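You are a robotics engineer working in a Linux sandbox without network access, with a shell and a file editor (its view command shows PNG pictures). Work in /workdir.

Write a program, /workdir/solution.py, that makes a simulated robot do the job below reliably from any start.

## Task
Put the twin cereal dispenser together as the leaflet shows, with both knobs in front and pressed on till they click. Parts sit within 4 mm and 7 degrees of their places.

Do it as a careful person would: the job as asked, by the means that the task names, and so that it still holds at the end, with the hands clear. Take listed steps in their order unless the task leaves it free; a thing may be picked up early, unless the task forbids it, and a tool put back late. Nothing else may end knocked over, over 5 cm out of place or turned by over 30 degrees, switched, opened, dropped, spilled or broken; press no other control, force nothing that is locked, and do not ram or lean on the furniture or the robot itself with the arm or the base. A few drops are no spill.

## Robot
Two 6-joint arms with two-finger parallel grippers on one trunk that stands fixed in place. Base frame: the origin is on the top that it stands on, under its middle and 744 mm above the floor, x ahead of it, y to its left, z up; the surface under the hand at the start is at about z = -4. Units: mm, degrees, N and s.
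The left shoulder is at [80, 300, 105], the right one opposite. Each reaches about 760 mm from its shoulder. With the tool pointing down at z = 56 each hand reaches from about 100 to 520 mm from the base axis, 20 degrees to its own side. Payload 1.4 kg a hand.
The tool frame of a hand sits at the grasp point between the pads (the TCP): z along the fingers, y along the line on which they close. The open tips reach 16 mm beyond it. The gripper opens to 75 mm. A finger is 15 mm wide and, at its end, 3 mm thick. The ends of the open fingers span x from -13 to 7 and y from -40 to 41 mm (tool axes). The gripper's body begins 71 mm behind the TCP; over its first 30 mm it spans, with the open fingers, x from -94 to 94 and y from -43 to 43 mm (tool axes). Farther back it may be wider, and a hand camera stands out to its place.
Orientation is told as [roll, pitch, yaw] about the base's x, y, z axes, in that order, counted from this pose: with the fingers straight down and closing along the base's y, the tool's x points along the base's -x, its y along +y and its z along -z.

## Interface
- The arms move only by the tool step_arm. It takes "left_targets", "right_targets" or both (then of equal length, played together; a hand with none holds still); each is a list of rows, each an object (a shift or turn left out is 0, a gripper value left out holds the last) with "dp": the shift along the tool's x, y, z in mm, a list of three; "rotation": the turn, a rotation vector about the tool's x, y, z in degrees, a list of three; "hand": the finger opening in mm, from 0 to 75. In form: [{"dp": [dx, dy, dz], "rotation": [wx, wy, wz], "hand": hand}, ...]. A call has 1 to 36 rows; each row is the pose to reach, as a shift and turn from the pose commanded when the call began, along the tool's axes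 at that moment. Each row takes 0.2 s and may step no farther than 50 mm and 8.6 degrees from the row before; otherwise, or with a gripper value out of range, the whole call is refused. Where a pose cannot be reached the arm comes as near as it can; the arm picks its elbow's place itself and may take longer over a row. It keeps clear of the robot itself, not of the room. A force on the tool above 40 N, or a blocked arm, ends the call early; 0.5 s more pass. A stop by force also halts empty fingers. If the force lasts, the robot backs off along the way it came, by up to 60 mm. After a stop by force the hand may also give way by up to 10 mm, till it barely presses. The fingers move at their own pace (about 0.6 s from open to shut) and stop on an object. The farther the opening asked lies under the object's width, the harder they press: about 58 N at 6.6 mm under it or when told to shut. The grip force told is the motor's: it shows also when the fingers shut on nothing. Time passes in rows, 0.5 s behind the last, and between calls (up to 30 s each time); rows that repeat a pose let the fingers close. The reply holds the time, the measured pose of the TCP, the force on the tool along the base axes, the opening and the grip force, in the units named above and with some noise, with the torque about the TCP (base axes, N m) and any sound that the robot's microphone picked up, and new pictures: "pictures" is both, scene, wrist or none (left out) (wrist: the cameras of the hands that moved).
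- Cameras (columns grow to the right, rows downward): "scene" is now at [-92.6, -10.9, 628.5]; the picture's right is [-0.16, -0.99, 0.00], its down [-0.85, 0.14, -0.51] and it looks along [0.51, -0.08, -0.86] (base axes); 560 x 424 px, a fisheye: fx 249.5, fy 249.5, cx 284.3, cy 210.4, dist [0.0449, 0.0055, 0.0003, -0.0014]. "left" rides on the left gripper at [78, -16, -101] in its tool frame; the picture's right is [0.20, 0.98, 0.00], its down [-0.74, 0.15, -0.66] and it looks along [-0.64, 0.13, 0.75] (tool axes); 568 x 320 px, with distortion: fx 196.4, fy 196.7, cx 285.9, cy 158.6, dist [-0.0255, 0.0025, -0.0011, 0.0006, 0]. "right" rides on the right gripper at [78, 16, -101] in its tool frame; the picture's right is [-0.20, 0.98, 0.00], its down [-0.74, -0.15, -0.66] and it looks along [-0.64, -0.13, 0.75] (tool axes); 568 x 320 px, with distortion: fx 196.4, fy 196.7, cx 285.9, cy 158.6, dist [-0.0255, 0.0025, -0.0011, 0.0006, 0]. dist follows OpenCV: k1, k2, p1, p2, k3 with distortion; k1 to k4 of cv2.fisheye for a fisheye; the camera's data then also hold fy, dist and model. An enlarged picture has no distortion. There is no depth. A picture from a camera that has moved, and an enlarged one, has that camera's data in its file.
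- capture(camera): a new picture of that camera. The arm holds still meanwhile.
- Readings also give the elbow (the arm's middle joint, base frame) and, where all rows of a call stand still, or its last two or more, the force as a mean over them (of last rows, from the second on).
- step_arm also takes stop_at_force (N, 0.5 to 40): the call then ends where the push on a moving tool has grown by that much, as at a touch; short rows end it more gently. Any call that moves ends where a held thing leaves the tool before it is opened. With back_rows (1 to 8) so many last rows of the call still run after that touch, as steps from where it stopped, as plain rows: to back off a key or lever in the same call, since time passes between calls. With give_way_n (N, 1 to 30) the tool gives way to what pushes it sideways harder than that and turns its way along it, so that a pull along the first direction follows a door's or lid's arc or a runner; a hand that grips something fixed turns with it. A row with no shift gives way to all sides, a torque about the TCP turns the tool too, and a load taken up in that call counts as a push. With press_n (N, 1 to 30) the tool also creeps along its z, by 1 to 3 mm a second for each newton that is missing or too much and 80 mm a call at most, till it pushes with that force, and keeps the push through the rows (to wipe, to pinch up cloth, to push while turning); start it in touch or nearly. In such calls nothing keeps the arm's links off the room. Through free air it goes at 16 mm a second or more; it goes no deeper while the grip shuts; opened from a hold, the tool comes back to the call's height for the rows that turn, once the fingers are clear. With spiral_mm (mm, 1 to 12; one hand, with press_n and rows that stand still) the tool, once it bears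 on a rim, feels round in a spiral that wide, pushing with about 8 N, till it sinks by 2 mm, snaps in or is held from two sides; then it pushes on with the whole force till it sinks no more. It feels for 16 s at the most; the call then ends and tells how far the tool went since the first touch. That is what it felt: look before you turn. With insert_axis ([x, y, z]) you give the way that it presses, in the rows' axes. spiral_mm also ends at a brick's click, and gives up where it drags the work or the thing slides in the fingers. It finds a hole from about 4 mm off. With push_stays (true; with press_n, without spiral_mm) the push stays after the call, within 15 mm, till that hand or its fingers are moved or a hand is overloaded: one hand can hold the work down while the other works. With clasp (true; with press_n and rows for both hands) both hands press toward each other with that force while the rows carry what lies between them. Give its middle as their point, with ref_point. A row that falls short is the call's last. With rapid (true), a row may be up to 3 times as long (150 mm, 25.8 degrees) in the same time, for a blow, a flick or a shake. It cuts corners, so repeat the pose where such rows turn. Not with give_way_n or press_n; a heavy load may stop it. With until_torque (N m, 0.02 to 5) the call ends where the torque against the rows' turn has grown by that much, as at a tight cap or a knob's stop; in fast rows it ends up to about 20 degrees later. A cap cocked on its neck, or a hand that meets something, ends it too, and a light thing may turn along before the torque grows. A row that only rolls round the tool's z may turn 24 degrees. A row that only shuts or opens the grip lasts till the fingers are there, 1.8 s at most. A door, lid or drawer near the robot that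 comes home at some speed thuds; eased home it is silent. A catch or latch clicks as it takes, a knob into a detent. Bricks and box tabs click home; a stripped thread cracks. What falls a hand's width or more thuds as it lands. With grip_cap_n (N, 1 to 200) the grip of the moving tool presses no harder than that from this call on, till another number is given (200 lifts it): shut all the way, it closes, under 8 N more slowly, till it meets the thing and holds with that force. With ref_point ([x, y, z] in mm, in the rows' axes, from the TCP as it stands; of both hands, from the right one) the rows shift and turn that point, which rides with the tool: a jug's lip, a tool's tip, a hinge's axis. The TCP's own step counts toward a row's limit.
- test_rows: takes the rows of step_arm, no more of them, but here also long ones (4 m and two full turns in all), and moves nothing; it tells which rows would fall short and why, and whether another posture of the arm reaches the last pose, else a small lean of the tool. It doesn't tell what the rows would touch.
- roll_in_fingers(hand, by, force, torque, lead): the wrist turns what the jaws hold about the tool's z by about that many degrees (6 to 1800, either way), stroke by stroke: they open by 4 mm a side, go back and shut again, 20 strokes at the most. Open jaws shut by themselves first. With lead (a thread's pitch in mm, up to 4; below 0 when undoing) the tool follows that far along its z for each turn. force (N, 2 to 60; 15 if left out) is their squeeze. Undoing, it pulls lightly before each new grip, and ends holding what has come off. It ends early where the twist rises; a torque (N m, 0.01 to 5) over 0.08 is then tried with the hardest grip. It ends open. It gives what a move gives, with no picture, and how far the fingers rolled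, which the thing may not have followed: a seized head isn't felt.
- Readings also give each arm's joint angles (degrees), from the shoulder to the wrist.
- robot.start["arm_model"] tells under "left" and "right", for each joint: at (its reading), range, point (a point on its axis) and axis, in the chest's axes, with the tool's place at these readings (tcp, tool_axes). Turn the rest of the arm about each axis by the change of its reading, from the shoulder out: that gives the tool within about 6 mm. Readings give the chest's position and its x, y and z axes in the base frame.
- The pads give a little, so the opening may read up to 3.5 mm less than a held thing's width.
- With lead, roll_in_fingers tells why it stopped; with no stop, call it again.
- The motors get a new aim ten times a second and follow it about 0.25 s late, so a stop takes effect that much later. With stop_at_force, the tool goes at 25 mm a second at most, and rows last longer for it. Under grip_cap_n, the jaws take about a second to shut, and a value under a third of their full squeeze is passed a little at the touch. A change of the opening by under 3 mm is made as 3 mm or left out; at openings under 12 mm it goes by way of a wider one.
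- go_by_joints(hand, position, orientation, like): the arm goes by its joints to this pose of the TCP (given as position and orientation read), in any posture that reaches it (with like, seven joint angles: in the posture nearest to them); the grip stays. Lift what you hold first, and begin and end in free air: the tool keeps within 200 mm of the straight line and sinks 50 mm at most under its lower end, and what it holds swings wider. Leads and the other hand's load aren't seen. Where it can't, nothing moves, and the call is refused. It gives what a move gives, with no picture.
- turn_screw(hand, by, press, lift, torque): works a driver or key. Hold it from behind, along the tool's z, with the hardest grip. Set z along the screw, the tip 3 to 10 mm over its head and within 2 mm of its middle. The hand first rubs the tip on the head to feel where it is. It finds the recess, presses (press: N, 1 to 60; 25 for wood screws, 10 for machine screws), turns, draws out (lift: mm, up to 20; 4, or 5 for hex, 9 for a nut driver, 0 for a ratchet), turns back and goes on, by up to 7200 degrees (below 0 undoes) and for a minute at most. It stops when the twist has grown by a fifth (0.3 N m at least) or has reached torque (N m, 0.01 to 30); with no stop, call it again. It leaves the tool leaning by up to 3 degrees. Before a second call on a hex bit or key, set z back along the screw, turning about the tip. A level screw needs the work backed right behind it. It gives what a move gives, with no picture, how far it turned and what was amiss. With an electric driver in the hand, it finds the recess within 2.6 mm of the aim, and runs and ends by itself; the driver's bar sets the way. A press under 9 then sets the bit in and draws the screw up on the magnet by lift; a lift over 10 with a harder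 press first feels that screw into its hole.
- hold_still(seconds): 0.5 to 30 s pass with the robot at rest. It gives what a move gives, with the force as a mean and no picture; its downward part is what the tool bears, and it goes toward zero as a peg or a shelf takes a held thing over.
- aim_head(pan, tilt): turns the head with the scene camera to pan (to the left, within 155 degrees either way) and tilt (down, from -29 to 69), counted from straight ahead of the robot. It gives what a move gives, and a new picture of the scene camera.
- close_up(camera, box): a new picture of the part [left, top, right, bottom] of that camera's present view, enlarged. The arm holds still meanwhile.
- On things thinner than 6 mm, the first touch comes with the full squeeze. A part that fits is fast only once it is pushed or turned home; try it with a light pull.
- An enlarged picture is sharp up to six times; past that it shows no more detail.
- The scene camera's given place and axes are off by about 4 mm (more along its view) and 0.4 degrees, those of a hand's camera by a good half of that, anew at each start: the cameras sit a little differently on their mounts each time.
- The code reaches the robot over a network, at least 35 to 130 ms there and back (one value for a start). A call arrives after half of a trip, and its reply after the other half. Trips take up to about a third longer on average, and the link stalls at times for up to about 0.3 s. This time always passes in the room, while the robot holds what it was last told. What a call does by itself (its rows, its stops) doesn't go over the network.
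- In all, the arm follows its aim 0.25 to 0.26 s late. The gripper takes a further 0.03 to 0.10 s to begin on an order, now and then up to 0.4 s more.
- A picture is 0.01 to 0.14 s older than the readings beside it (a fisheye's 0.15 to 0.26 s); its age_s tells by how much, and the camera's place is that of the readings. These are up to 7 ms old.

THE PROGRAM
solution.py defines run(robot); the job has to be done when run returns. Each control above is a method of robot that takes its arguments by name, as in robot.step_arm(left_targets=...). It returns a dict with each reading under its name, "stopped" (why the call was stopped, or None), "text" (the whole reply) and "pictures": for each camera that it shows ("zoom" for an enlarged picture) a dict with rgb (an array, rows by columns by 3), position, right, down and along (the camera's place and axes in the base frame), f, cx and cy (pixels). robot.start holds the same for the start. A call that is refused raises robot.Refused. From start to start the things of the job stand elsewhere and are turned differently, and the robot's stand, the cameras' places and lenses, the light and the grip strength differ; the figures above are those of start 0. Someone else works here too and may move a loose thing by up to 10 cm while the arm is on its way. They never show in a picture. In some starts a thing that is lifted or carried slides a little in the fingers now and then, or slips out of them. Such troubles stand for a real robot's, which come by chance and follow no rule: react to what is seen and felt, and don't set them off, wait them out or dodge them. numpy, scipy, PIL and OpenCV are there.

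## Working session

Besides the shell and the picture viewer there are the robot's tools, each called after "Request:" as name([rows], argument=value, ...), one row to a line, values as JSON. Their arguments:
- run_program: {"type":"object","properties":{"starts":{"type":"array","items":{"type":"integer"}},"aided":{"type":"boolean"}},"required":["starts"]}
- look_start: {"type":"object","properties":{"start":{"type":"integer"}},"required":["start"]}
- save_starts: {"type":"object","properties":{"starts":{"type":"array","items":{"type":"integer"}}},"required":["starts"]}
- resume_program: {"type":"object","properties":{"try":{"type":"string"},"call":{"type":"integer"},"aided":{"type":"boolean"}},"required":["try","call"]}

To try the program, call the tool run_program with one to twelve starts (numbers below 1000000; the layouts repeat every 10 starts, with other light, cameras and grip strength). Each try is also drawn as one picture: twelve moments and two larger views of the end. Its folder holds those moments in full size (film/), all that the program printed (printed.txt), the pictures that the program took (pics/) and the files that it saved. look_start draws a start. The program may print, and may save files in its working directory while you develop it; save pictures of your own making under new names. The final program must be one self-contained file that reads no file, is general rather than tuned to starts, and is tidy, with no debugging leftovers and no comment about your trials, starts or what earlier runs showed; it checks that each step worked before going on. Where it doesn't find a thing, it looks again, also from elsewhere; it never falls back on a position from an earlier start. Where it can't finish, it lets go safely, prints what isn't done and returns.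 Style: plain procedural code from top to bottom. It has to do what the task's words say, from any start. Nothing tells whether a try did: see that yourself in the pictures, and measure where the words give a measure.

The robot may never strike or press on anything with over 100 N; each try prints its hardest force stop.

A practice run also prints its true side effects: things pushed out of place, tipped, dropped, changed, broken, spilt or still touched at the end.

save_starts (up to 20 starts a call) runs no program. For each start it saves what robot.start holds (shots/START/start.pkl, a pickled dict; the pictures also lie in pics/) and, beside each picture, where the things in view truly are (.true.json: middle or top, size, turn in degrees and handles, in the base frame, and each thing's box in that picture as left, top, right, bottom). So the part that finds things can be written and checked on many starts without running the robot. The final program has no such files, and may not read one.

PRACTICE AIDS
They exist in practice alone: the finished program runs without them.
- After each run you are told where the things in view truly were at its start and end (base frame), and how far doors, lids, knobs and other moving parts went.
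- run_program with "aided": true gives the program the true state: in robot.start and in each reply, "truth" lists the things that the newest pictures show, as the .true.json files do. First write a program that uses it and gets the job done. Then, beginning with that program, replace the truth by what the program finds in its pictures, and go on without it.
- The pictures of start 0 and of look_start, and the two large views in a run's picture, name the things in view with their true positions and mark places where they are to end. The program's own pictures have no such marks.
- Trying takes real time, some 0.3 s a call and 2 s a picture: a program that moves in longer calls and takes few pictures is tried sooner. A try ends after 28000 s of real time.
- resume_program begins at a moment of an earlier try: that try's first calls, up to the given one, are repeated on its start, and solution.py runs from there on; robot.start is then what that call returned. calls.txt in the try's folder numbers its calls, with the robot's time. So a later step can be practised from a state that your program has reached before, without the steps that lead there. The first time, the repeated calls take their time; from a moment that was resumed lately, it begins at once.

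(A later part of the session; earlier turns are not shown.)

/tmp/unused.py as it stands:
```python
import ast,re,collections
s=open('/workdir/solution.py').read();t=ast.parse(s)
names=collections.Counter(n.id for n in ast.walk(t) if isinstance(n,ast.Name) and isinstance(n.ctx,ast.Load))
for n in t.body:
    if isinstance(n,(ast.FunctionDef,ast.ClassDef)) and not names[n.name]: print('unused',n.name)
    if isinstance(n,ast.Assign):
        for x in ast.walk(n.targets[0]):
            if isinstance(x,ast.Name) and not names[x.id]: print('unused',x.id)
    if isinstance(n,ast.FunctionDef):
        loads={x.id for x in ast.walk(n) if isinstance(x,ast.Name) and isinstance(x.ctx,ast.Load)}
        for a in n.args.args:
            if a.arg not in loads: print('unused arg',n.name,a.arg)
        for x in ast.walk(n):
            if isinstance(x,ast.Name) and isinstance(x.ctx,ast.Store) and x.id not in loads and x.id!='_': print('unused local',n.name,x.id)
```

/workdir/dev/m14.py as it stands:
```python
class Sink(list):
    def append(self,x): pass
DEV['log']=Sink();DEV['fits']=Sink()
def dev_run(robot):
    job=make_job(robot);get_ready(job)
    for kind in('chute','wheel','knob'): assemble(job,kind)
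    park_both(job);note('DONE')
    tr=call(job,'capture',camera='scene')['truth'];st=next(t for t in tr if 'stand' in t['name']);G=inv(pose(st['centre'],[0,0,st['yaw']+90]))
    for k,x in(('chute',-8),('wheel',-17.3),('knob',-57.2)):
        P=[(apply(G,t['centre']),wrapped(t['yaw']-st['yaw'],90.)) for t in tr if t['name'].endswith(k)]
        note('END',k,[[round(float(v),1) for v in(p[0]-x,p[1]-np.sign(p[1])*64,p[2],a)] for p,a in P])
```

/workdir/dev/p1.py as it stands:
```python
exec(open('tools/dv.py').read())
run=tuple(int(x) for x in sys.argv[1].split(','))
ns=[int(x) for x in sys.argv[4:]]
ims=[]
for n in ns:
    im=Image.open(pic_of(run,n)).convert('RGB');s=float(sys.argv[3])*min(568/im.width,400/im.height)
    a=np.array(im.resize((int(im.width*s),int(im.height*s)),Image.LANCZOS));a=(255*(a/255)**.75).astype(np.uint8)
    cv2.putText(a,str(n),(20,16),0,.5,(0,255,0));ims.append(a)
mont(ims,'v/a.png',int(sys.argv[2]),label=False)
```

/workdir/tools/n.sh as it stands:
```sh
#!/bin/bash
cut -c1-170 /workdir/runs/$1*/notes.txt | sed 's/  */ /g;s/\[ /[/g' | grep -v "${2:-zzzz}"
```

Request:
run_program(starts=[801,803,807,818], aided=true)

```text
start 801: the program crashed; ended at 724 s after 554 calls; force stops 0; side effects: none; picture: runs/050_start801/film.png
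truly, at the start (base frame, mm): dispenser stand middle [370.0, 101.0, 47.0], turned -86.0 degrees; dispenser chute middle [172.0, 202.0, 21.0], turned -105.0 degrees; paddle wheel middle [248.0, 323.0, 11.0], turned -106.0 degrees; cereal hopper middle [398.0, 322.0, 65.0], turned -88.0 degrees; hopper lid middle [380.0, 520.0, 7.0], turned -95.0 degrees; dispenser chute middle [226.0, -50.0, 21.0], turned -79.0 degrees; paddle wheel middle [269.0, -184.0, 11.0], turned -116.0 degrees; cereal hopper middle [451.0, -122.0, 65.0], turned -84.0 degrees; hopper lid middle [517.0, -274.0, 7.0], turned -57.0 degrees; dispenser knob middle [128.0, 442.0, 7.0], turned -88.0 degrees; dispenser knob middle [393.0, -330.0, 7.0], turned -89.0 degrees; cereal dispenser leaflet middle [634.0, 403.0, 123.0], turned -87.0 degrees; oatmeal box middle [733.0, -233.0, 75.0], turned -88.0 degrees; oatmeal box middle [739.0, -383.0, 75.0], turned -88.0 degrees
truly, at the end (base frame, mm): dispenser stand middle [370.0, 101.0, 47.0], turned -86.0 degrees; dispenser chute middle [358.0, 164.0, 116.0], turned -88.0 degrees; paddle wheel middle [352.0, 164.0, 130.0], turned -88.0 degrees; cereal hopper middle [398.0, 322.0, 65.0], turned -88.0 degrees; hopper lid middle [380.0, 520.0, 7.0], turned -95.0 degrees; dispenser chute middle [366.0, 36.0, 116.0], turned -86.0 degrees; paddle wheel middle [359.0, 35.0, 130.0], turned -86.0 degrees; cereal hopper middle [451.0, -122.0, 65.0], turned -84.0 degrees; hopper lid middle [517.0, -274.0, 7.0], turned -57.0 degrees; dispenser knob middle [312.0, 162.0, 130.0], turned -88.0 degrees; dispenser knob middle [319.0, 32.0, 130.0], turned -86.0 degrees
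Trying again: a knob is not where it was.
Traceback (most recent call last):
  File "solution.py", line 1963, in run
    pickle.dump(dict(start=DEV.get('start',robot.start),**{k:DEV[k] for k in('log','fits','ck')}),open('log.pkl','wb'))
    ~~~~~~~~~~~^^^^^^^^^^^^^^^^^^^^^^^^^^^^^^^^^^^^^^^^^^^^^^^^^^^^^^^^^^^^^^^^^^^^^^^^^^^^^^^^^^^^^^^^^^^^^^^^^^^^^^^^
_pickle.PicklingError: Can't pickle <class '<run_path>.Sink'>: import of module '<run_path>' failed

start 803: the program crashed; ended at 746 s after 541 calls; force stops 0; side effects: none; picture: runs/050_start803/film.png
truly, at the start (base frame, mm): dispenser stand middle [412.0, 86.0, 51.0], turned -93.0 degrees; dispenser chute middle [219.0, 258.0, 26.0], turned -70.0 degrees; paddle wheel middle [206.0, 374.0, 16.0], turned -62.0 degrees; cereal hopper middle [429.0, 331.0, 70.0], turned -81.0 degrees; hopper lid middle [411.0, 514.0, 11.0], turned -100.0 degrees; dispenser chute middle [185.0, -42.0, 26.0], turned -92.0 degrees; paddle wheel middle [247.0, -131.0, 16.0], turned -61.0 degrees; cereal hopper middle [390.0, -141.0, 70.0], turned -97.0 degrees; hopper lid middle [440.0, -295.0, 11.0], turned -115.0 degrees; dispenser knob middle [315.0, 370.0, 11.0], turned -84.0 degrees; dispenser knob middle [319.0, -311.0, 11.0], turned -67.0 degrees; oatmeal box middle [704.0, -270.0, 80.0], turned -91.0 degrees; oatmeal box middle [702.0, -420.0, 80.0], turned -91.0 degrees; cereal dispenser leaflet middle [657.0, 467.0, 128.0], turned -94.0 degrees
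truly, at the end (base frame, mm): dispenser stand middle [412.0, 86.0, 51.0], turned -93.0 degrees; dispenser chute middle [407.0, 150.0, 121.0], turned -93.0 degrees; paddle wheel middle [398.0, 151.0, 135.0], turned -93.0 degrees; cereal hopper middle [429.0, 331.0, 70.0], turned -81.0 degrees; hopper lid middle [411.0, 514.0, 11.0], turned -100.0 degrees; dispenser chute middle [401.0, 23.0, 121.0], turned -92.0 degrees; paddle wheel middle [392.0, 24.0, 135.0], turned -92.0 degrees; cereal hopper middle [390.0, -141.0, 70.0], turned -97.0 degrees; hopper lid middle [440.0, -295.0, 11.0], turned -115.0 degrees; dispenser knob middle [358.0, 153.0, 135.0], turned -93.0 degrees; dispenser knob middle [352.0, 25.0, 135.0], turned -92.0 degrees
Traceback (most recent call last):
  File "solution.py", line 1963, in run
    pickle.dump(dict(start=DEV.get('start',robot.start),**{k:DEV[k] for k in('log','fits','ck')}),open('log.pkl','wb'))
    ~~~~~~~~~~~^^^^^^^^^^^^^^^^^^^^^^^^^^^^^^^^^^^^^^^^^^^^^^^^^^^^^^^^^^^^^^^^^^^^^^^^^^^^^^^^^^^^^^^^^^^^^^^^^^^^^^^^
_pickle.PicklingError: Can't pickle <class '<run_path>.Sink'>: import of module '<run_path>' failed

start 807: the program crashed; ended at 693 s after 530 calls; force stops 0; side effects: none; picture: runs/050_start807/film.png
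truly, at the start (base frame, mm): dispenser stand middle [382.0, 61.0, 50.0], turned -104.0 degrees; dispenser chute middle [201.0, 240.0, 24.0], turned -132.0 degrees; paddle wheel middle [318.0, 347.0, 14.0], turned -98.0 degrees; cereal hopper middle [446.0, 271.0, 68.0], turned -103.0 degrees; hopper lid middle [475.0, 455.0, 10.0], turned -111.0 degrees; dispenser chute middle [230.0, -123.0, 24.0], turned -50.0 degrees; paddle wheel middle [211.0, -215.0, 14.0], turned -84.0 degrees; cereal hopper middle [430.0, -174.0, 68.0], turned -109.0 degrees; hopper lid middle [394.0, -357.0, 10.0], turned -122.0 degrees; dispenser knob middle [368.0, 426.0, 10.0], turned -92.0 degrees; dispenser knob middle [224.0, -306.0, 10.0], turned -125.0 degrees; oatmeal box middle [666.0, -344.0, 78.0], turned -99.0 degrees; oatmeal box middle [643.0, -492.0, 78.0], turned -99.0 degrees
truly, at the end (base frame, mm): dispenser stand middle [382.0, 61.0, 50.0], turned -104.0 degrees; dispenser chute middle [390.0, 124.0, 119.0], turned -104.0 degrees; paddle wheel middle [382.0, 127.0, 133.0], turned -105.0 degrees; cereal hopper middle [446.0, 271.0, 68.0], turned -103.0 degrees; hopper lid middle [475.0, 455.0, 10.0], turned -111.0 degrees; dispenser chute middle [358.0, 1.0, 119.0], turned -104.0 degrees; paddle wheel middle [352.0, 2.0, 133.0], turned -104.0 degrees; cereal hopper middle [430.0, -174.0, 68.0], turned -109.0 degrees; hopper lid middle [394.0, -357.0, 10.0], turned -122.0 degrees; dispenser knob middle [343.0, 137.0, 133.0], turned -105.0 degrees; dispenser knob middle [313.0, 12.0, 133.0], turned -104.0 degrees
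Traceback (most recent call last):
  File "solution.py", line 1963, in run
    pickle.dump(dict(start=DEV.get('start',robot.start),**{k:DEV[k] for k in('log','fits','ck')}),open('log.pkl','wb'))
    ~~~~~~~~~~~^^^^^^^^^^^^^^^^^^^^^^^^^^^^^^^^^^^^^^^^^^^^^^^^^^^^^^^^^^^^^^^^^^^^^^^^^^^^^^^^^^^^^^^^^^^^^^^^^^^^^^^^
_pickle.PicklingError: Can't pickle <class '<run_path>.Sink'>: import of module '<run_path>' failed

start 818: the program crashed; ended at 780 s after 603 calls; force stops 0; side effects: none; picture: runs/050_start818/film.png
truly, at the start (base frame, mm): dispenser stand middle [380.0, 36.0, 55.0], turned -100.0 degrees; dispenser chute middle [357.0, 251.0, 30.0], turned -123.0 degrees; paddle wheel middle [225.0, 333.0, 19.0], turned -94.0 degrees; cereal hopper middle [497.0, 258.0, 74.0], turned -111.0 degrees; hopper lid middle [533.0, 425.0, 15.0], turned -94.0 degrees; dispenser chute middle [323.0, -166.0, 30.0], turned -121.0 degrees; paddle wheel middle [138.0, -113.0, 19.0], turned -115.0 degrees; cereal hopper middle [463.0, -211.0, 74.0], turned -108.0 degrees; hopper lid middle [286.0, -360.0, 15.0], turned -132.0 degrees; dispenser knob middle [425.0, 466.0, 15.0], turned -68.0 degrees; dispenser knob middle [233.0, -224.0, 15.0], turned -77.0 degrees; oatmeal box middle [623.0, -393.0, 84.0], turned -105.0 degrees; oatmeal box middle [584.0, -538.0, 84.0], turned -105.0 degrees
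truly, at the end (base frame, mm): dispenser stand middle [380.0, 36.0, 55.0], turned -100.0 degrees; dispenser chute middle [383.0, 101.0, 125.0], turned -101.0 degrees; paddle wheel middle [376.0, 102.0, 139.0], turned -101.0 degrees; cereal hopper middle [497.0, 258.0, 74.0], turned -111.0 degrees; hopper lid middle [533.0, 425.0, 15.0], turned -94.0 degrees; dispenser chute middle [360.0, -25.0, 125.0], turned -100.0 degrees; paddle wheel middle [352.0, -23.0, 139.0], turned -99.0 degrees; cereal hopper middle [463.0, -211.0, 74.0], turned -108.0 degrees; hopper lid middle [286.0, -360.0, 15.0], turned -132.0 degrees; dispenser knob middle [336.0, 110.0, 139.0], turned -101.0 degrees; dispenser knob middle [313.0, -17.0, 139.0], turned -99.0 degrees
Trying again: a chute is not where it was.
Traceback (most recent call last):
  File "solution.py", line 1963, in run
    pickle.dump(dict(start=DEV.get('start',robot.start),**{k:DEV[k] for k in('log','fits','ck')}),open('log.pkl','wb'))
    ~~~~~~~~~~~^^^^^^^^^^^^^^^^^^^^^^^^^^^^^^^^^^^^^^^^^^^^^^^^^^^^^^^^^^^^^^^^^^^^^^^^^^^^^^^^^^^^^^^^^^^^^^^^^^^^^^^^
_pickle.PicklingError: Can't pickle <class '<run_path>.Sink'>: import of module '<run_path>' failed
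```

```bash
cd /workdir && cp /tmp/solution_045.py solution.py; for d in runs/050_*; do echo $d; grep ' ease\| END\|SETBACK\|EXC' $d/notes.txt | sed 's/  */ /g;s/\[ /[/g' | cut -d' ' -f1,3- | cut -c1-100; done
```

```text
runs/050_start801
454 ease [1.91 1.42] -0.00 141.19 [-1.2 -0.7 1.2]
460 ease [0.85 0.24] -0.03 141.25 [0.8 0.6 -1.2]
481 SETBACK a knob is not where it was
535 ease [2.54 1.45] 0.02 140.36 [-1.1 -0.5 3.4]
543 ease [0.51 -0.83] -0.03 140.41 [1.4 1.6 -0.4]
554 END chute [[0.4, -0.3, 69.0, -2.0], [-0.5, -0.6, 69.0, 0.0]]
554 END wheel [[3.7, 0.1, 83.0, -2.0], [1.7, -1.1, 83.0, 0.0]]
554 END knob [[3.6, 0.9, 83.0, -2.0], [1.5, -1.3, 83.0, 0.0]]
runs/050_start803
424 ease [3.09 1.09] -0.05 140.13 [-0.6 0.3 1.4]
430 ease [0.61 1.34] 0.15 140.24 [0.9 0.2 0.3]
435 ease [-0.45 -0.37] 0.27 139.99 [0.5 0.5 0. ]
498 ease [3.1 -0.02] -0.29 140.93 [-2.4 -1.5 1.6]
506 ease [2.3 -1.21] -0.34 141.06 [1.2 1.3 1.1]
516 ease [-1.26 -0.39] 0.22 140.96 [0.3 0.7 1.2]
526 ease [-1.61 0.09] 0.20 141.29 [0.2 -0.6 0. ]
541 END chute [[-0.3, -0.3, 70.0, 0.0], [0.3, 0.5, 70.0, 1.0]]
541 END wheel [[-0.1, 0.2, 84.0, 0.0], [0.6, 1.0, 84.0, 1.0]]
541 END knob [[-0.2, 0.1, 84.0, 0.0], [0.5, -0.1, 84.0, 1.0]]
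runs/050_start807
427 ease [2.67 1.67] -0.20 140.27 [-0.4 -0.8 0.1]
432 ease [0.88 1.55] -0.20 141.10 [0.6 -0.2 -0.5]
440 ease [-0.43 -0.14] 0.42 141.68 [-0.3 0. 0. ]
507 ease [2.07 0.66] 0.26 141.15 [-0.6 0. 0.1]
515 ease [1.19 -0.67] -0.53 141.03 [0.9 0.1 -0.1]
520 ease [0.8 -0.7] -0.54 140.99 [0.5 -0.2 0.4]
530 END chute [[0.5, -0.9, 69.0, 0.0], [-0.8, -0.0, 69.0, 0.0]]
530 END wheel [[1.3, 0.0, 83.0, -1.0], [2.5, -0.5, 83.0, 0.0]]
530 END knob [[1.0, 0.3, 83.0, -1.0], [2.1, -0.2, 83.0, 0.0]]
runs/050_start818
137 SETBACK a chute is not where it was
387 ease [2.45 0.51] -0.53 140.65 [-0.8 -0.3 0.4]
394 ease [0.47 -0.7 ] 0.01 140.48 [0.5 -0.1 0.1]
582 ease [3.17 0.25] 0.34 140.38 [-1.6 -0.5 0.5]
592 ease [-0.31 -0.2 ] -0.01 140.61 [0. 0.6 0.9]
603 END chute [[-0.3, 0.5, 70.0, -1.0], [-1.1, 0.5, 70.0, 0.0]]
603 END wheel [[1.9, 0.3, 84.0, -1.0], [-0.0, 1.0, 84.0, 1.0]]
603 END knob [[1.0, 1.2, 84.0, -1.0], [0.4, 0.2, 84.0, 1.0]]
```

```bash
cd /workdir && sed -i 's/^class Sink.*/import collections/;/def append(self,x)/d;s/Sink()/collections.deque(maxlen=1)/g' dev/m14.py; tools/n.sh 050_start801 'glide' | awk '$1>=430 && $1<=467' | cut -c1-150; grep -h 'seated knob' runs/050_*/notes.txt | sed 's/  */ /g' | cut -c1-80; python3 dev/p1.py 50,801 3 0.8 452 453 454 458 459 460 464 465 466
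```

```text
433 542s measure knob True 0.48 d [0.2 -0. -0.3 -0.9 0.3 0.2] l[0.6 -0.6 -0.1 0.1 -0.1 0.2] r[-0.6 -1.4 -0.3 0.3 -0.1 -0. ]
433 542s line_up knob [-8.08 -0.65 1.41 -0. 0.19 0.51]
439 549s measure knob True 0.46 d [0.2 -0.1 -0.2 0.7 -0.5 0. ] l[-0.3 -0. -0.3 0.1 -0.1 0.1] r[0. -0. 0. 0. -0. -0.]
439 549s line_up knob [-0.39 0.04 0.03 0. -0.58 -0.38]
439 549s CHECKPOINT lined
440 553s down knob [-3.44 0.15 -0.23 -0.2 1.01 -0.86] [-3.5 0.2 0. ]
443 553s measure knob True 0.46 d [0. -0.3 0.2 -0.8 -0.2 0.1] l[0.5 0.1 -0.4 -0. 0.1 -0. ] r[0. -0.1 -0. -0. -0. -0. ]
443 553s short 4.32
444 556s press 6 [0.5 0.02 -0.2 ] [-4.9 -1.1 2.9]
445 557s press 8 [0.8 -0.07 -0.2 ] [-6.9 -0.3 4.5]
446 558s press 10 [1.3 -0.27 -0.18] [-6.7 0. 6.6]
447 560s press 12 [1.5 -0.26 -0.15] [-9.9 -1. 7.2]
448 561s press 14 [1.9 -0.36 -0.23] [-10.9 -1.1 8. ]
449 562s press 16 [2.71 -0.65 -0.31] [-13.1 -0.3 10.6]
450 563s REPLY step_arm None {'heard': 'snap'}
450 563s press 18 [3.71 -0.19 -0.52] [-15. -2.9 14.2]
454 567s measure stand True 0.61 d [0.1 -0. 0. 0. 0. -0. ] l[-0.8 0.2 0.2 -0. -0.1 -0.2] r[0. -0. -0. 0. -0. -0.]
454 567s ease [1.91 1.42] -0.00 141.19 [-1.2 -0.7 1.2]
460 572s measure stand True 0.61 d [-0. 0. 0. 0. 0. 0.] l[-0.5 0.6 0.3 -0.1 0. -0.1] r[0. 0. 0. -0. 0. -0.]
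460 572s ease [0.85 0.24] -0.03 141.25 [0.8 0.6 -1.2]
462 575s gap 50.40 50.90
466 577s measure stand True 0.61 d [-0.1 0.1 0. 0. 0. -0. ] l[0.9 -0.3 -0.2 0.1 0.1 0. ] r[-0.1 0.1 -0.1 -0. 0. 0. ]
466 577s seated knob [-1.16 -0.05 0.04 1.74 0.17 0.9 ] 0.46 0.41
466 577s CHECKPOINT knob
466 577s seated knob [-1.16 -0.05 0.04 1.74 0.17 0.9 ] 0.46 0.41
549 704s seated knob [-1.06 -0.34 0.29 -1.58 -0.09 -0.56] 0.47 0.40
441 596s seated knob [-0.98 0.06 0.13 -0.18 0.2 -0.18] 0.48 0.43
536 726s seated knob [-2.13 0. 0.36 -2.17 -0.33 0.15] 0.49 0.43
446 571s seated knob [-1.41 -0.31 -0.15 -0.79 0.37 0.59] 0.58 0.52
526 674s seated knob [-1.45 -0.16 0.06 -0.69 -0.39 -0.92] 0.42 0.36
400 587s seated knob [ 0.14 -0.04 0.1 -1.48 0.09 0.5 ] 0.52 0.45
598 759s seated knob [-1.55 -0.34 0.19 0.16 -0.01 -0.24] 0.49 0.43
```

View /workdir/v/a.png

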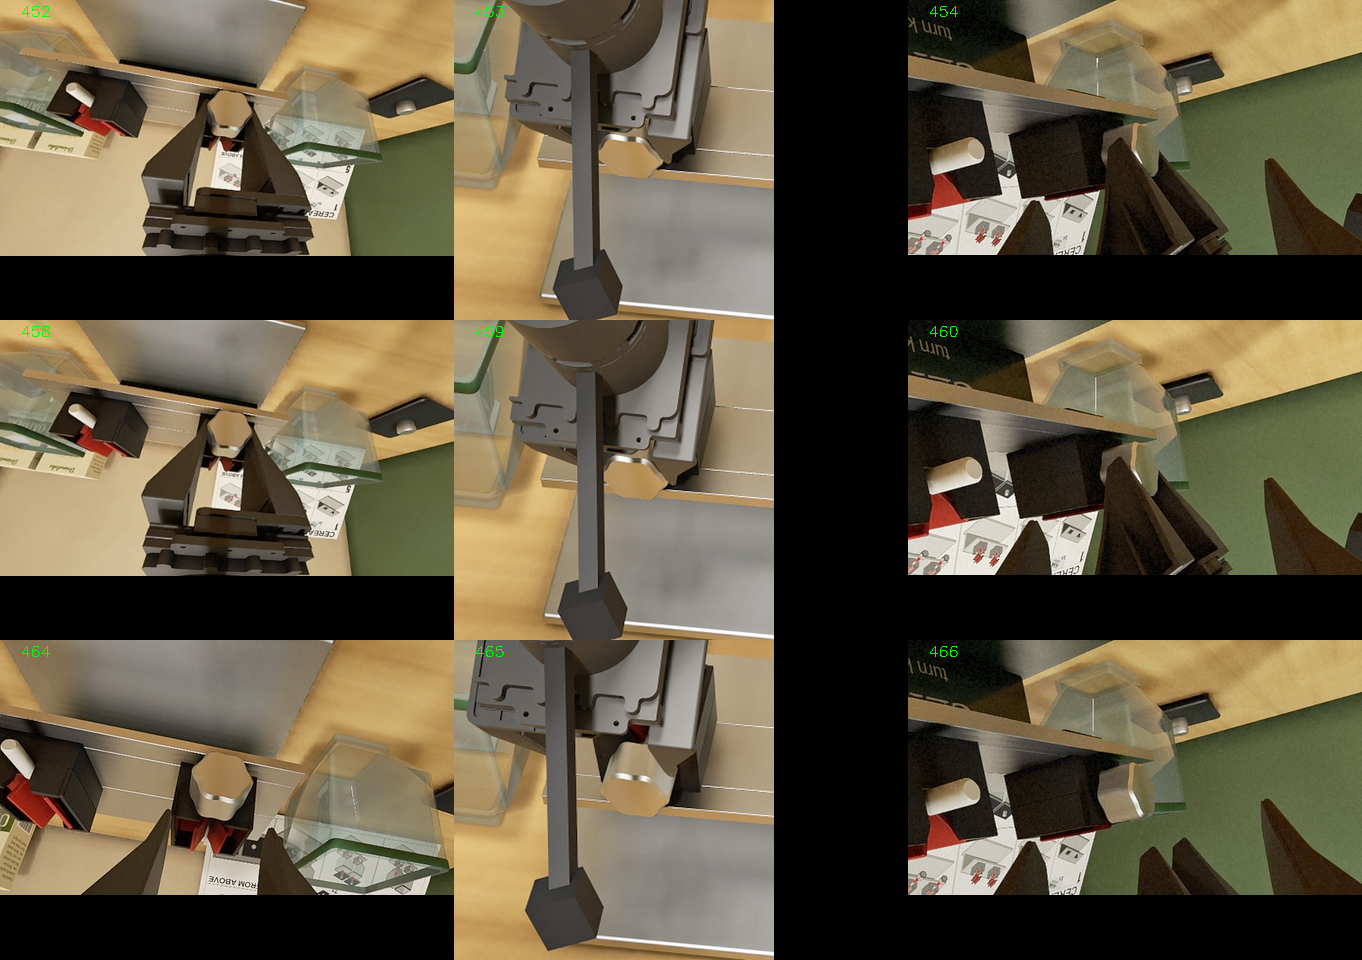

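```bash
cd /workdir && grep -n "KNOB_PLACES" -r src | head -20 && sed -n '/^def ease_back/,/^def /p' src/j_job.py src/i_move.py && sed -n '/^def creep/,/^def /p' src/j_job.py src/i_move.py
```

```text
src/j_job.py:11:KNOB_PLACES = np.add(HOLES, [-49, 0])
src/j_job.py:322:        miss = np.clip(min(T[:2, 3] - KNOB_PLACES, key=norm), -3.5, 3.5)
def ease_back(job, arm, knob, seat, cameras):
    """Pulls a knob lightly to its place, and with it the wheel that the push has set back against its chute."""
    stand = job['stand']
    for _ in range(4):
        seen = measure(job, views_of_seat(job, knob, seat, cameras), holders_of(seat)[::-1] + [(knob, HELD['knob'])])
        T = inv(stand['T']) @ where(knob)
        miss = np.clip(min(T[:2, 3] - KNOB_PLACES, key=norm), -3.5, 3.5)
        note('ease', miss, bearing(T[:, 0]), T[2, 3], arm['force'])
        if not seen or norm(miss) < 1.2:
            return
        goal = stand['T'] @ pose(T[:3, 3] - [*miss, 0], rot([0, 0, -bearing(T[:, 0])]) @ T[:3, :3])
        creep(job, arm, goal @ inv(knob['T']), knob['T'][:3, 3])


def insert(job, arm, thing, seat, cameras):
def creep(job, arm, goal, point):
    """Takes the tool to a goal close by, leading each motor ever more till this point of the tool is there."""
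    angles = motor_angles(arm, straight(arm, arm['hand']['T'], goal, 5)[-1])
    for _ in range(7):
        if norm((apply(goal, point) - apply(arm['hand']['T'], point))[:2]) > 0.7:
            play(job, arm, [arm['command'] + 0.8 * (angles - arm['angles'])] * 2)


def lead_for_force(arm, point, force):
```

```bash
cd /workdir && cat tools/chk.py && cat /tmp/ends.txt | tail -3 && cat tools/final.py
```

```text
import numpy as np,sys
# places in the stand's axes, with the wheel in the middle of its play
NOM=dict(chute=(-8,69.3),wheel=(-17.3,83.2),hopper=(-8,167.3),lid=(-8,252),knob=(-57.2,83.2))
K='chute wheel hopper lid chute wheel hopper lid knob knob'.split();E={k:[] for k in NOM};W=[]
for l in sys.stdin:
    v=np.array(l.split(),float);s=v[1:5];P=v[5:].reshape(-1,4);a=np.radians(s[3]+90);R=np.array([[np.cos(a),np.sin(a)],[-np.sin(a),np.cos(a)]]);e=[]
    for k,p in zip(K,P):
        x,y=R@(p[:2]-s[:2]);d=[x-NOM[k][0],y-np.sign(y)*64,p[2]-s[2]-NOM[k][1]];E[k].append(d);e.append(np.linalg.norm(d))
    W.append('%d:%.1fmm/%ddeg'%(v[0],max(e),abs((P[:,3]-s[3]+45)%90-45).max()))
print(*W)
for k,d in E.items(): print(k,'mean',np.mean(d,0).round(1),'sd',np.std(d,0).round(1),'max %.1f'%np.linalg.norm(d,axis=1).max())
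817 382 61 53 -104 391 125 122 -105 384 127 136 -106 391 125 220 -105 391 126 305 -105 360 1 122 -104 354 3 136 -104 360 1 220 -105 359 2 305 -105 346 138 136 -106 315 12 136 -104
818 380 36 55 -100 383 100 125 -101 377 102 139 -103 384 100 223 -101 385 101 307 -102 362 -26 125 -100 356 -25 139 -100 362 -25 223 -100 361 -26 307 -100 338 110 139 -103 316 -18 139 -100
819 391 188 55 -86 379 252 124 -86 373 251 138 -87 380 251 222 -87 379 252 307 -87 388 124 124 -86 381 124 138 -86 388 124 222 -86 389 125 307 -86 333 249 138 -87 342 121 138 -86
import glob,re
s='\n\n\n'.join(open(f).read().strip('\n') for f in sorted(glob.glob('/workdir/src/*.py')))+'\n'
s=''.join(l for l in s.splitlines(True) if not re.match(r'\s*(note|checkpoint|vs_truth)\(',l))
exec(compile(s,'solution.py','exec'),{})
open('/workdir/dev/final.py','w').write(s)
```

```bash
cd /workdir && sed -i 's/KNOB_PLACES = np.add(HOLES, \[-49, 0\])/KNOB_PLACES = np.add(HOLES, [-49.8, 0])/' src/j_job.py && python3 tools/final.py && cp dev/final.py solution.py && awk 'length>120' solution.py; python3 /tmp/unused.py; grep -n "note(\|checkpoint\|vs_truth\|truth\|open(" solution.py; wc -l solution.py; cp solution.py /tmp/solution_051.py; rm -rf /tmp/src_051; cp -r src /tmp/src_051; sed -n 255,400p src/j_job.py; free -m
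```

```text
1883 solution.py
    if thing['kind'] in ROUND:
        seat['T'] = seat['T'] @ pose(turn=[offset(where(seat), where(thing))[3], 0, 0])
    return offset(where(seat), where(thing))


def check_seat(job, thing, seat, cameras):
    """Takes a part that was let go as seated, unless the pictures show it askew or not at all."""
    kind, views, fits = thing['kind'], views_of_seat(job, thing, seat, cameras), []
    thing.update(T=seat['T'], parent=seat['parent'])
    measure(job, views, holders_of(seat)[::-1] + [(thing, SEATED[kind])])
    for change in [np.zeros(6), *job['dice'].normal([0, 0, 4, 0, 0, 0], 4.5, (5, 6))]:
        thing['T'] = moved(seat['T'], change)
        for spread in ([4] * 6, [2] * 6) if fits else (SEATED[kind],):
            found, _ = fit(views, [thing], [(thing, spread)], everything(job), 60)
        fits.append((found[0] - (0.06 if fits else 0), offset(seat['T'], thing['T'])))
    share, miss = max(fits, key=lambda result: result[0])
    note('seated', kind, miss, fits[0][0], max(f[0] for f in fits[1:]))
    in_place = share > SEEN and norm(miss[:3]) < 4 and norm(miss[4 if kind in ROUND else 3:]) < 3.5
    if not ('snap' in job['heard'] if kind == 'knob' else in_place):
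        thing.update(T=moved(where(seat), miss), parent=None)
        raise Setback(f'the {kind} does not sit in its place')
    thing['T'] = moved(seat['T'], miss * ([1, 0, 0, 1, 0, 0] if kind in ROUND else [1, 1, 0, 0, 0, 1]))


def line_up(job, arm, thing, seat, aside, cameras):
    """Brings the held part just before its seat, and so far aside, till the pictures show it there."""
    kind = thing['kind']
    for attempt in range(10):
        distance = SEAT_DEPTH[kind] + (4 if attempt else 11)
        start, goal = (off_seat(kind, seat, d) @ pose(aside) @ inv(thing['T']) for d in (distance + 9, distance))
        glide(job, arm, start, goal, 0.5 if attempt else 2)
        look_at_seat(job, thing, seat, cameras)
        miss = offset(off_seat(kind, seat, SEAT_DEPTH[kind] + 4) @ pose(aside), where(thing))
        note('line_up', kind, miss)
        sideways = np.delete(miss[:3], 0 if kind == 'knob' else 2)
        if max(norm(sideways) / 0.7, norm(miss[:3]) / 2.2, norm(miss[3:]) / 1.2) < max(1, attempt / 3):
            return
    raise Setback(f'the {kind} cannot be lined up')


def let_go(job, arm, holder):
    thing, arm['load'] = arm['load'], None
    attach(thing, holder)
    play(job, arm, [arm['angles'] + arm['sag']])
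    set_gap(job, arm, thing['width'] + 12)
    move_to(job, arm, backed_off(arm['hand']['T'], STAND_OFF, thing, thing['width']))


def press_on(job, arm, knob):
    """Pushes the knob ever harder, and downwards too so that the stand stays put; tells whether it clicked."""
    rest, start = arm['angles'] + arm['sag'], where(knob)[:3, 3]
    for force in range(6, 35, 2):
        if 'snap' in job['heard'] or norm(where(knob)[:3, 3] - start) > 15 or norm(arm['force']) > 35:
            break
        push = job['stand']['T'][:3, :3] @ [force, 0, -min(0.9 * force, 18)]
        play(job, arm, [rest + lead_for_force(arm, start, push)] * 3)
        note('press', force, where(knob)[:3, 3] - start, arm['force'])
    play(job, arm, steps(arm['command'], rest, 1))
    return 'snap' in job['heard']


def ease_back(job, arm, knob, seat, cameras):
    """Pulls a knob lightly to its place, and with it the wheel that the push has set back against its chute."""
    stand = job['stand']
    for _ in range(4):
        seen = measure(job, views_of_seat(job, knob, seat, cameras), holders_of(seat)[::-1] + [(knob, HELD['knob'])])
        T = inv(stand['T']) @ where(knob)
        miss = np.clip(min(T[:2, 3] - KNOB_PLACES, key=norm), -3.5, 3.5)
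        note('ease', miss, bearing(T[:, 0]), T[2, 3], arm['force'])
        if not seen or norm(miss) < 1.2:
            return
        goal = stand['T'] @ pose(T[:3, 3] - [*miss, 0], rot([0, 0, -bearing(T[:, 0])]) @ T[:3, :3])
        creep(job, arm, goal @ inv(knob['T']), knob['T'][:3, 3])


def insert(job, arm, thing, seat, cameras):
    """Lines the part up and puts it in; where it does not go in, tries again a little aside."""
    kind = thing['kind']
    axis = 0 if kind == 'knob' else 2
    for nudge in NUDGES:
        line_up(job, arm, thing, seat, np.insert(nudge, axis, 0) + [0, 0, 0.6], cameras)
        checkpoint(job, 'lined')
        job['heard'] = ''
        go_on(job, arm, (where(seat) - off_seat(kind, seat, SEAT_DEPTH[kind] + 9))[:3, 3])
        note('down', kind, offset(where(seat), where(thing)), arm['force'])
        short = abs(look_at_seat(job, thing, seat, cameras)[axis])
        note('short', short)
        if press_on(job, arm, thing) if kind == 'knob' and short < 11 else short < 3.8:
            return
        draw_back(job, arm, SEAT_DEPTH[kind] + 15 - short)
    raise Setback(f'the {kind} does not go in')


def place(job, plan):
    """Carries the held part to its seat and puts it in, with the other hand's camera looking on."""
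    arm, thing, seat = plan['arm'], plan['thing'], plan['seat']
    kind = thing['kind']
    travel(job, arm, joints_for(arm['side'], off_seat(kind, seat, SEAT_DEPTH[kind] + 22) @ inv(thing['T'])))
    cameras = [arm['side']] + cameras_on(job, job['arms'][OTHER[arm['side']]], seat)
    look_at_seat(job, thing, seat, cameras)
    insert(job, arm, thing, seat, cameras)
    if kind == 'knob':
        with contextlib.suppress(Setback):
            ease_back(job, arm, thing, seat, cameras)
    let_go(job, arm, seat['parent'])
    check_seat(job, thing, seat, cameras)


def put_down(job, arm, spot):
    thing = arm['load']
    travel(job, arm, joints_for(arm['side'], pose([0, 0, LIFT]) @ spot @ inv(thing['T'])))
    measure(job, [take_view(job, arm['side'])], [(thing, HELD[thing['kind']])])
    glide(job, arm, *(pose([0, 0, height]) @ spot @ inv(thing['T']) for height in (25, 10)), 2)
    go_on(job, arm, [0, 0, -15])
    let_go(job, arm, None)
    thing['T'] = spot


def shove(job, thing, arm, stroke):
    """Takes the shut fingers next to a part, looks at it from there, and pushes it over the table."""
    travel(job, arm, joints_for(arm['side'], thing['T'] @ stroke[0]), 0)
    if measure(job, [take_view(job, arm['side'])], [(thing, on_table(thing, 5, 5))], 200):
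        start, end = thing['T'] @ stroke
        note('shove', start[:3, 3], end[:3, 3], start[:3, 2])
        for goal in (start, end, (start + end) / 2):
            move_to(job, arm, goal, 4)


def install(job, kind):
    """Takes one more part of this kind a step nearer to its seat."""
    for by_change in (True, True, False):
        take_stock(job, kind, by_change)
        if loose_parts(job, kind):
            break
        job['doubtful'] = []
    else:
        raise Failure(f'no loose {kind} is to be found')
    seat = free_seats(job, kind)[0]
    side = apply(inv(job['stand']['T']), where(seat)[:3, 3])[1]
    thing = max(loose_parts(job, kind), key=lambda thing: side * thing['T'][1, 3])
    correct_walls(job, thing)
    plan = plan_next_move(job, thing, seat)
    if plan is None:
        distrust(job, thing)
        way_out = thing['likeness'] > CERTAIN and extent(thing, 0)[:, 2].min() < 20 and plan_shove(job, thing)
        if way_out:
               total        used        free      shared  buff/cache   available
Mem:            3984         465        3225          13         590        3519
Swap:              0           0           0
```

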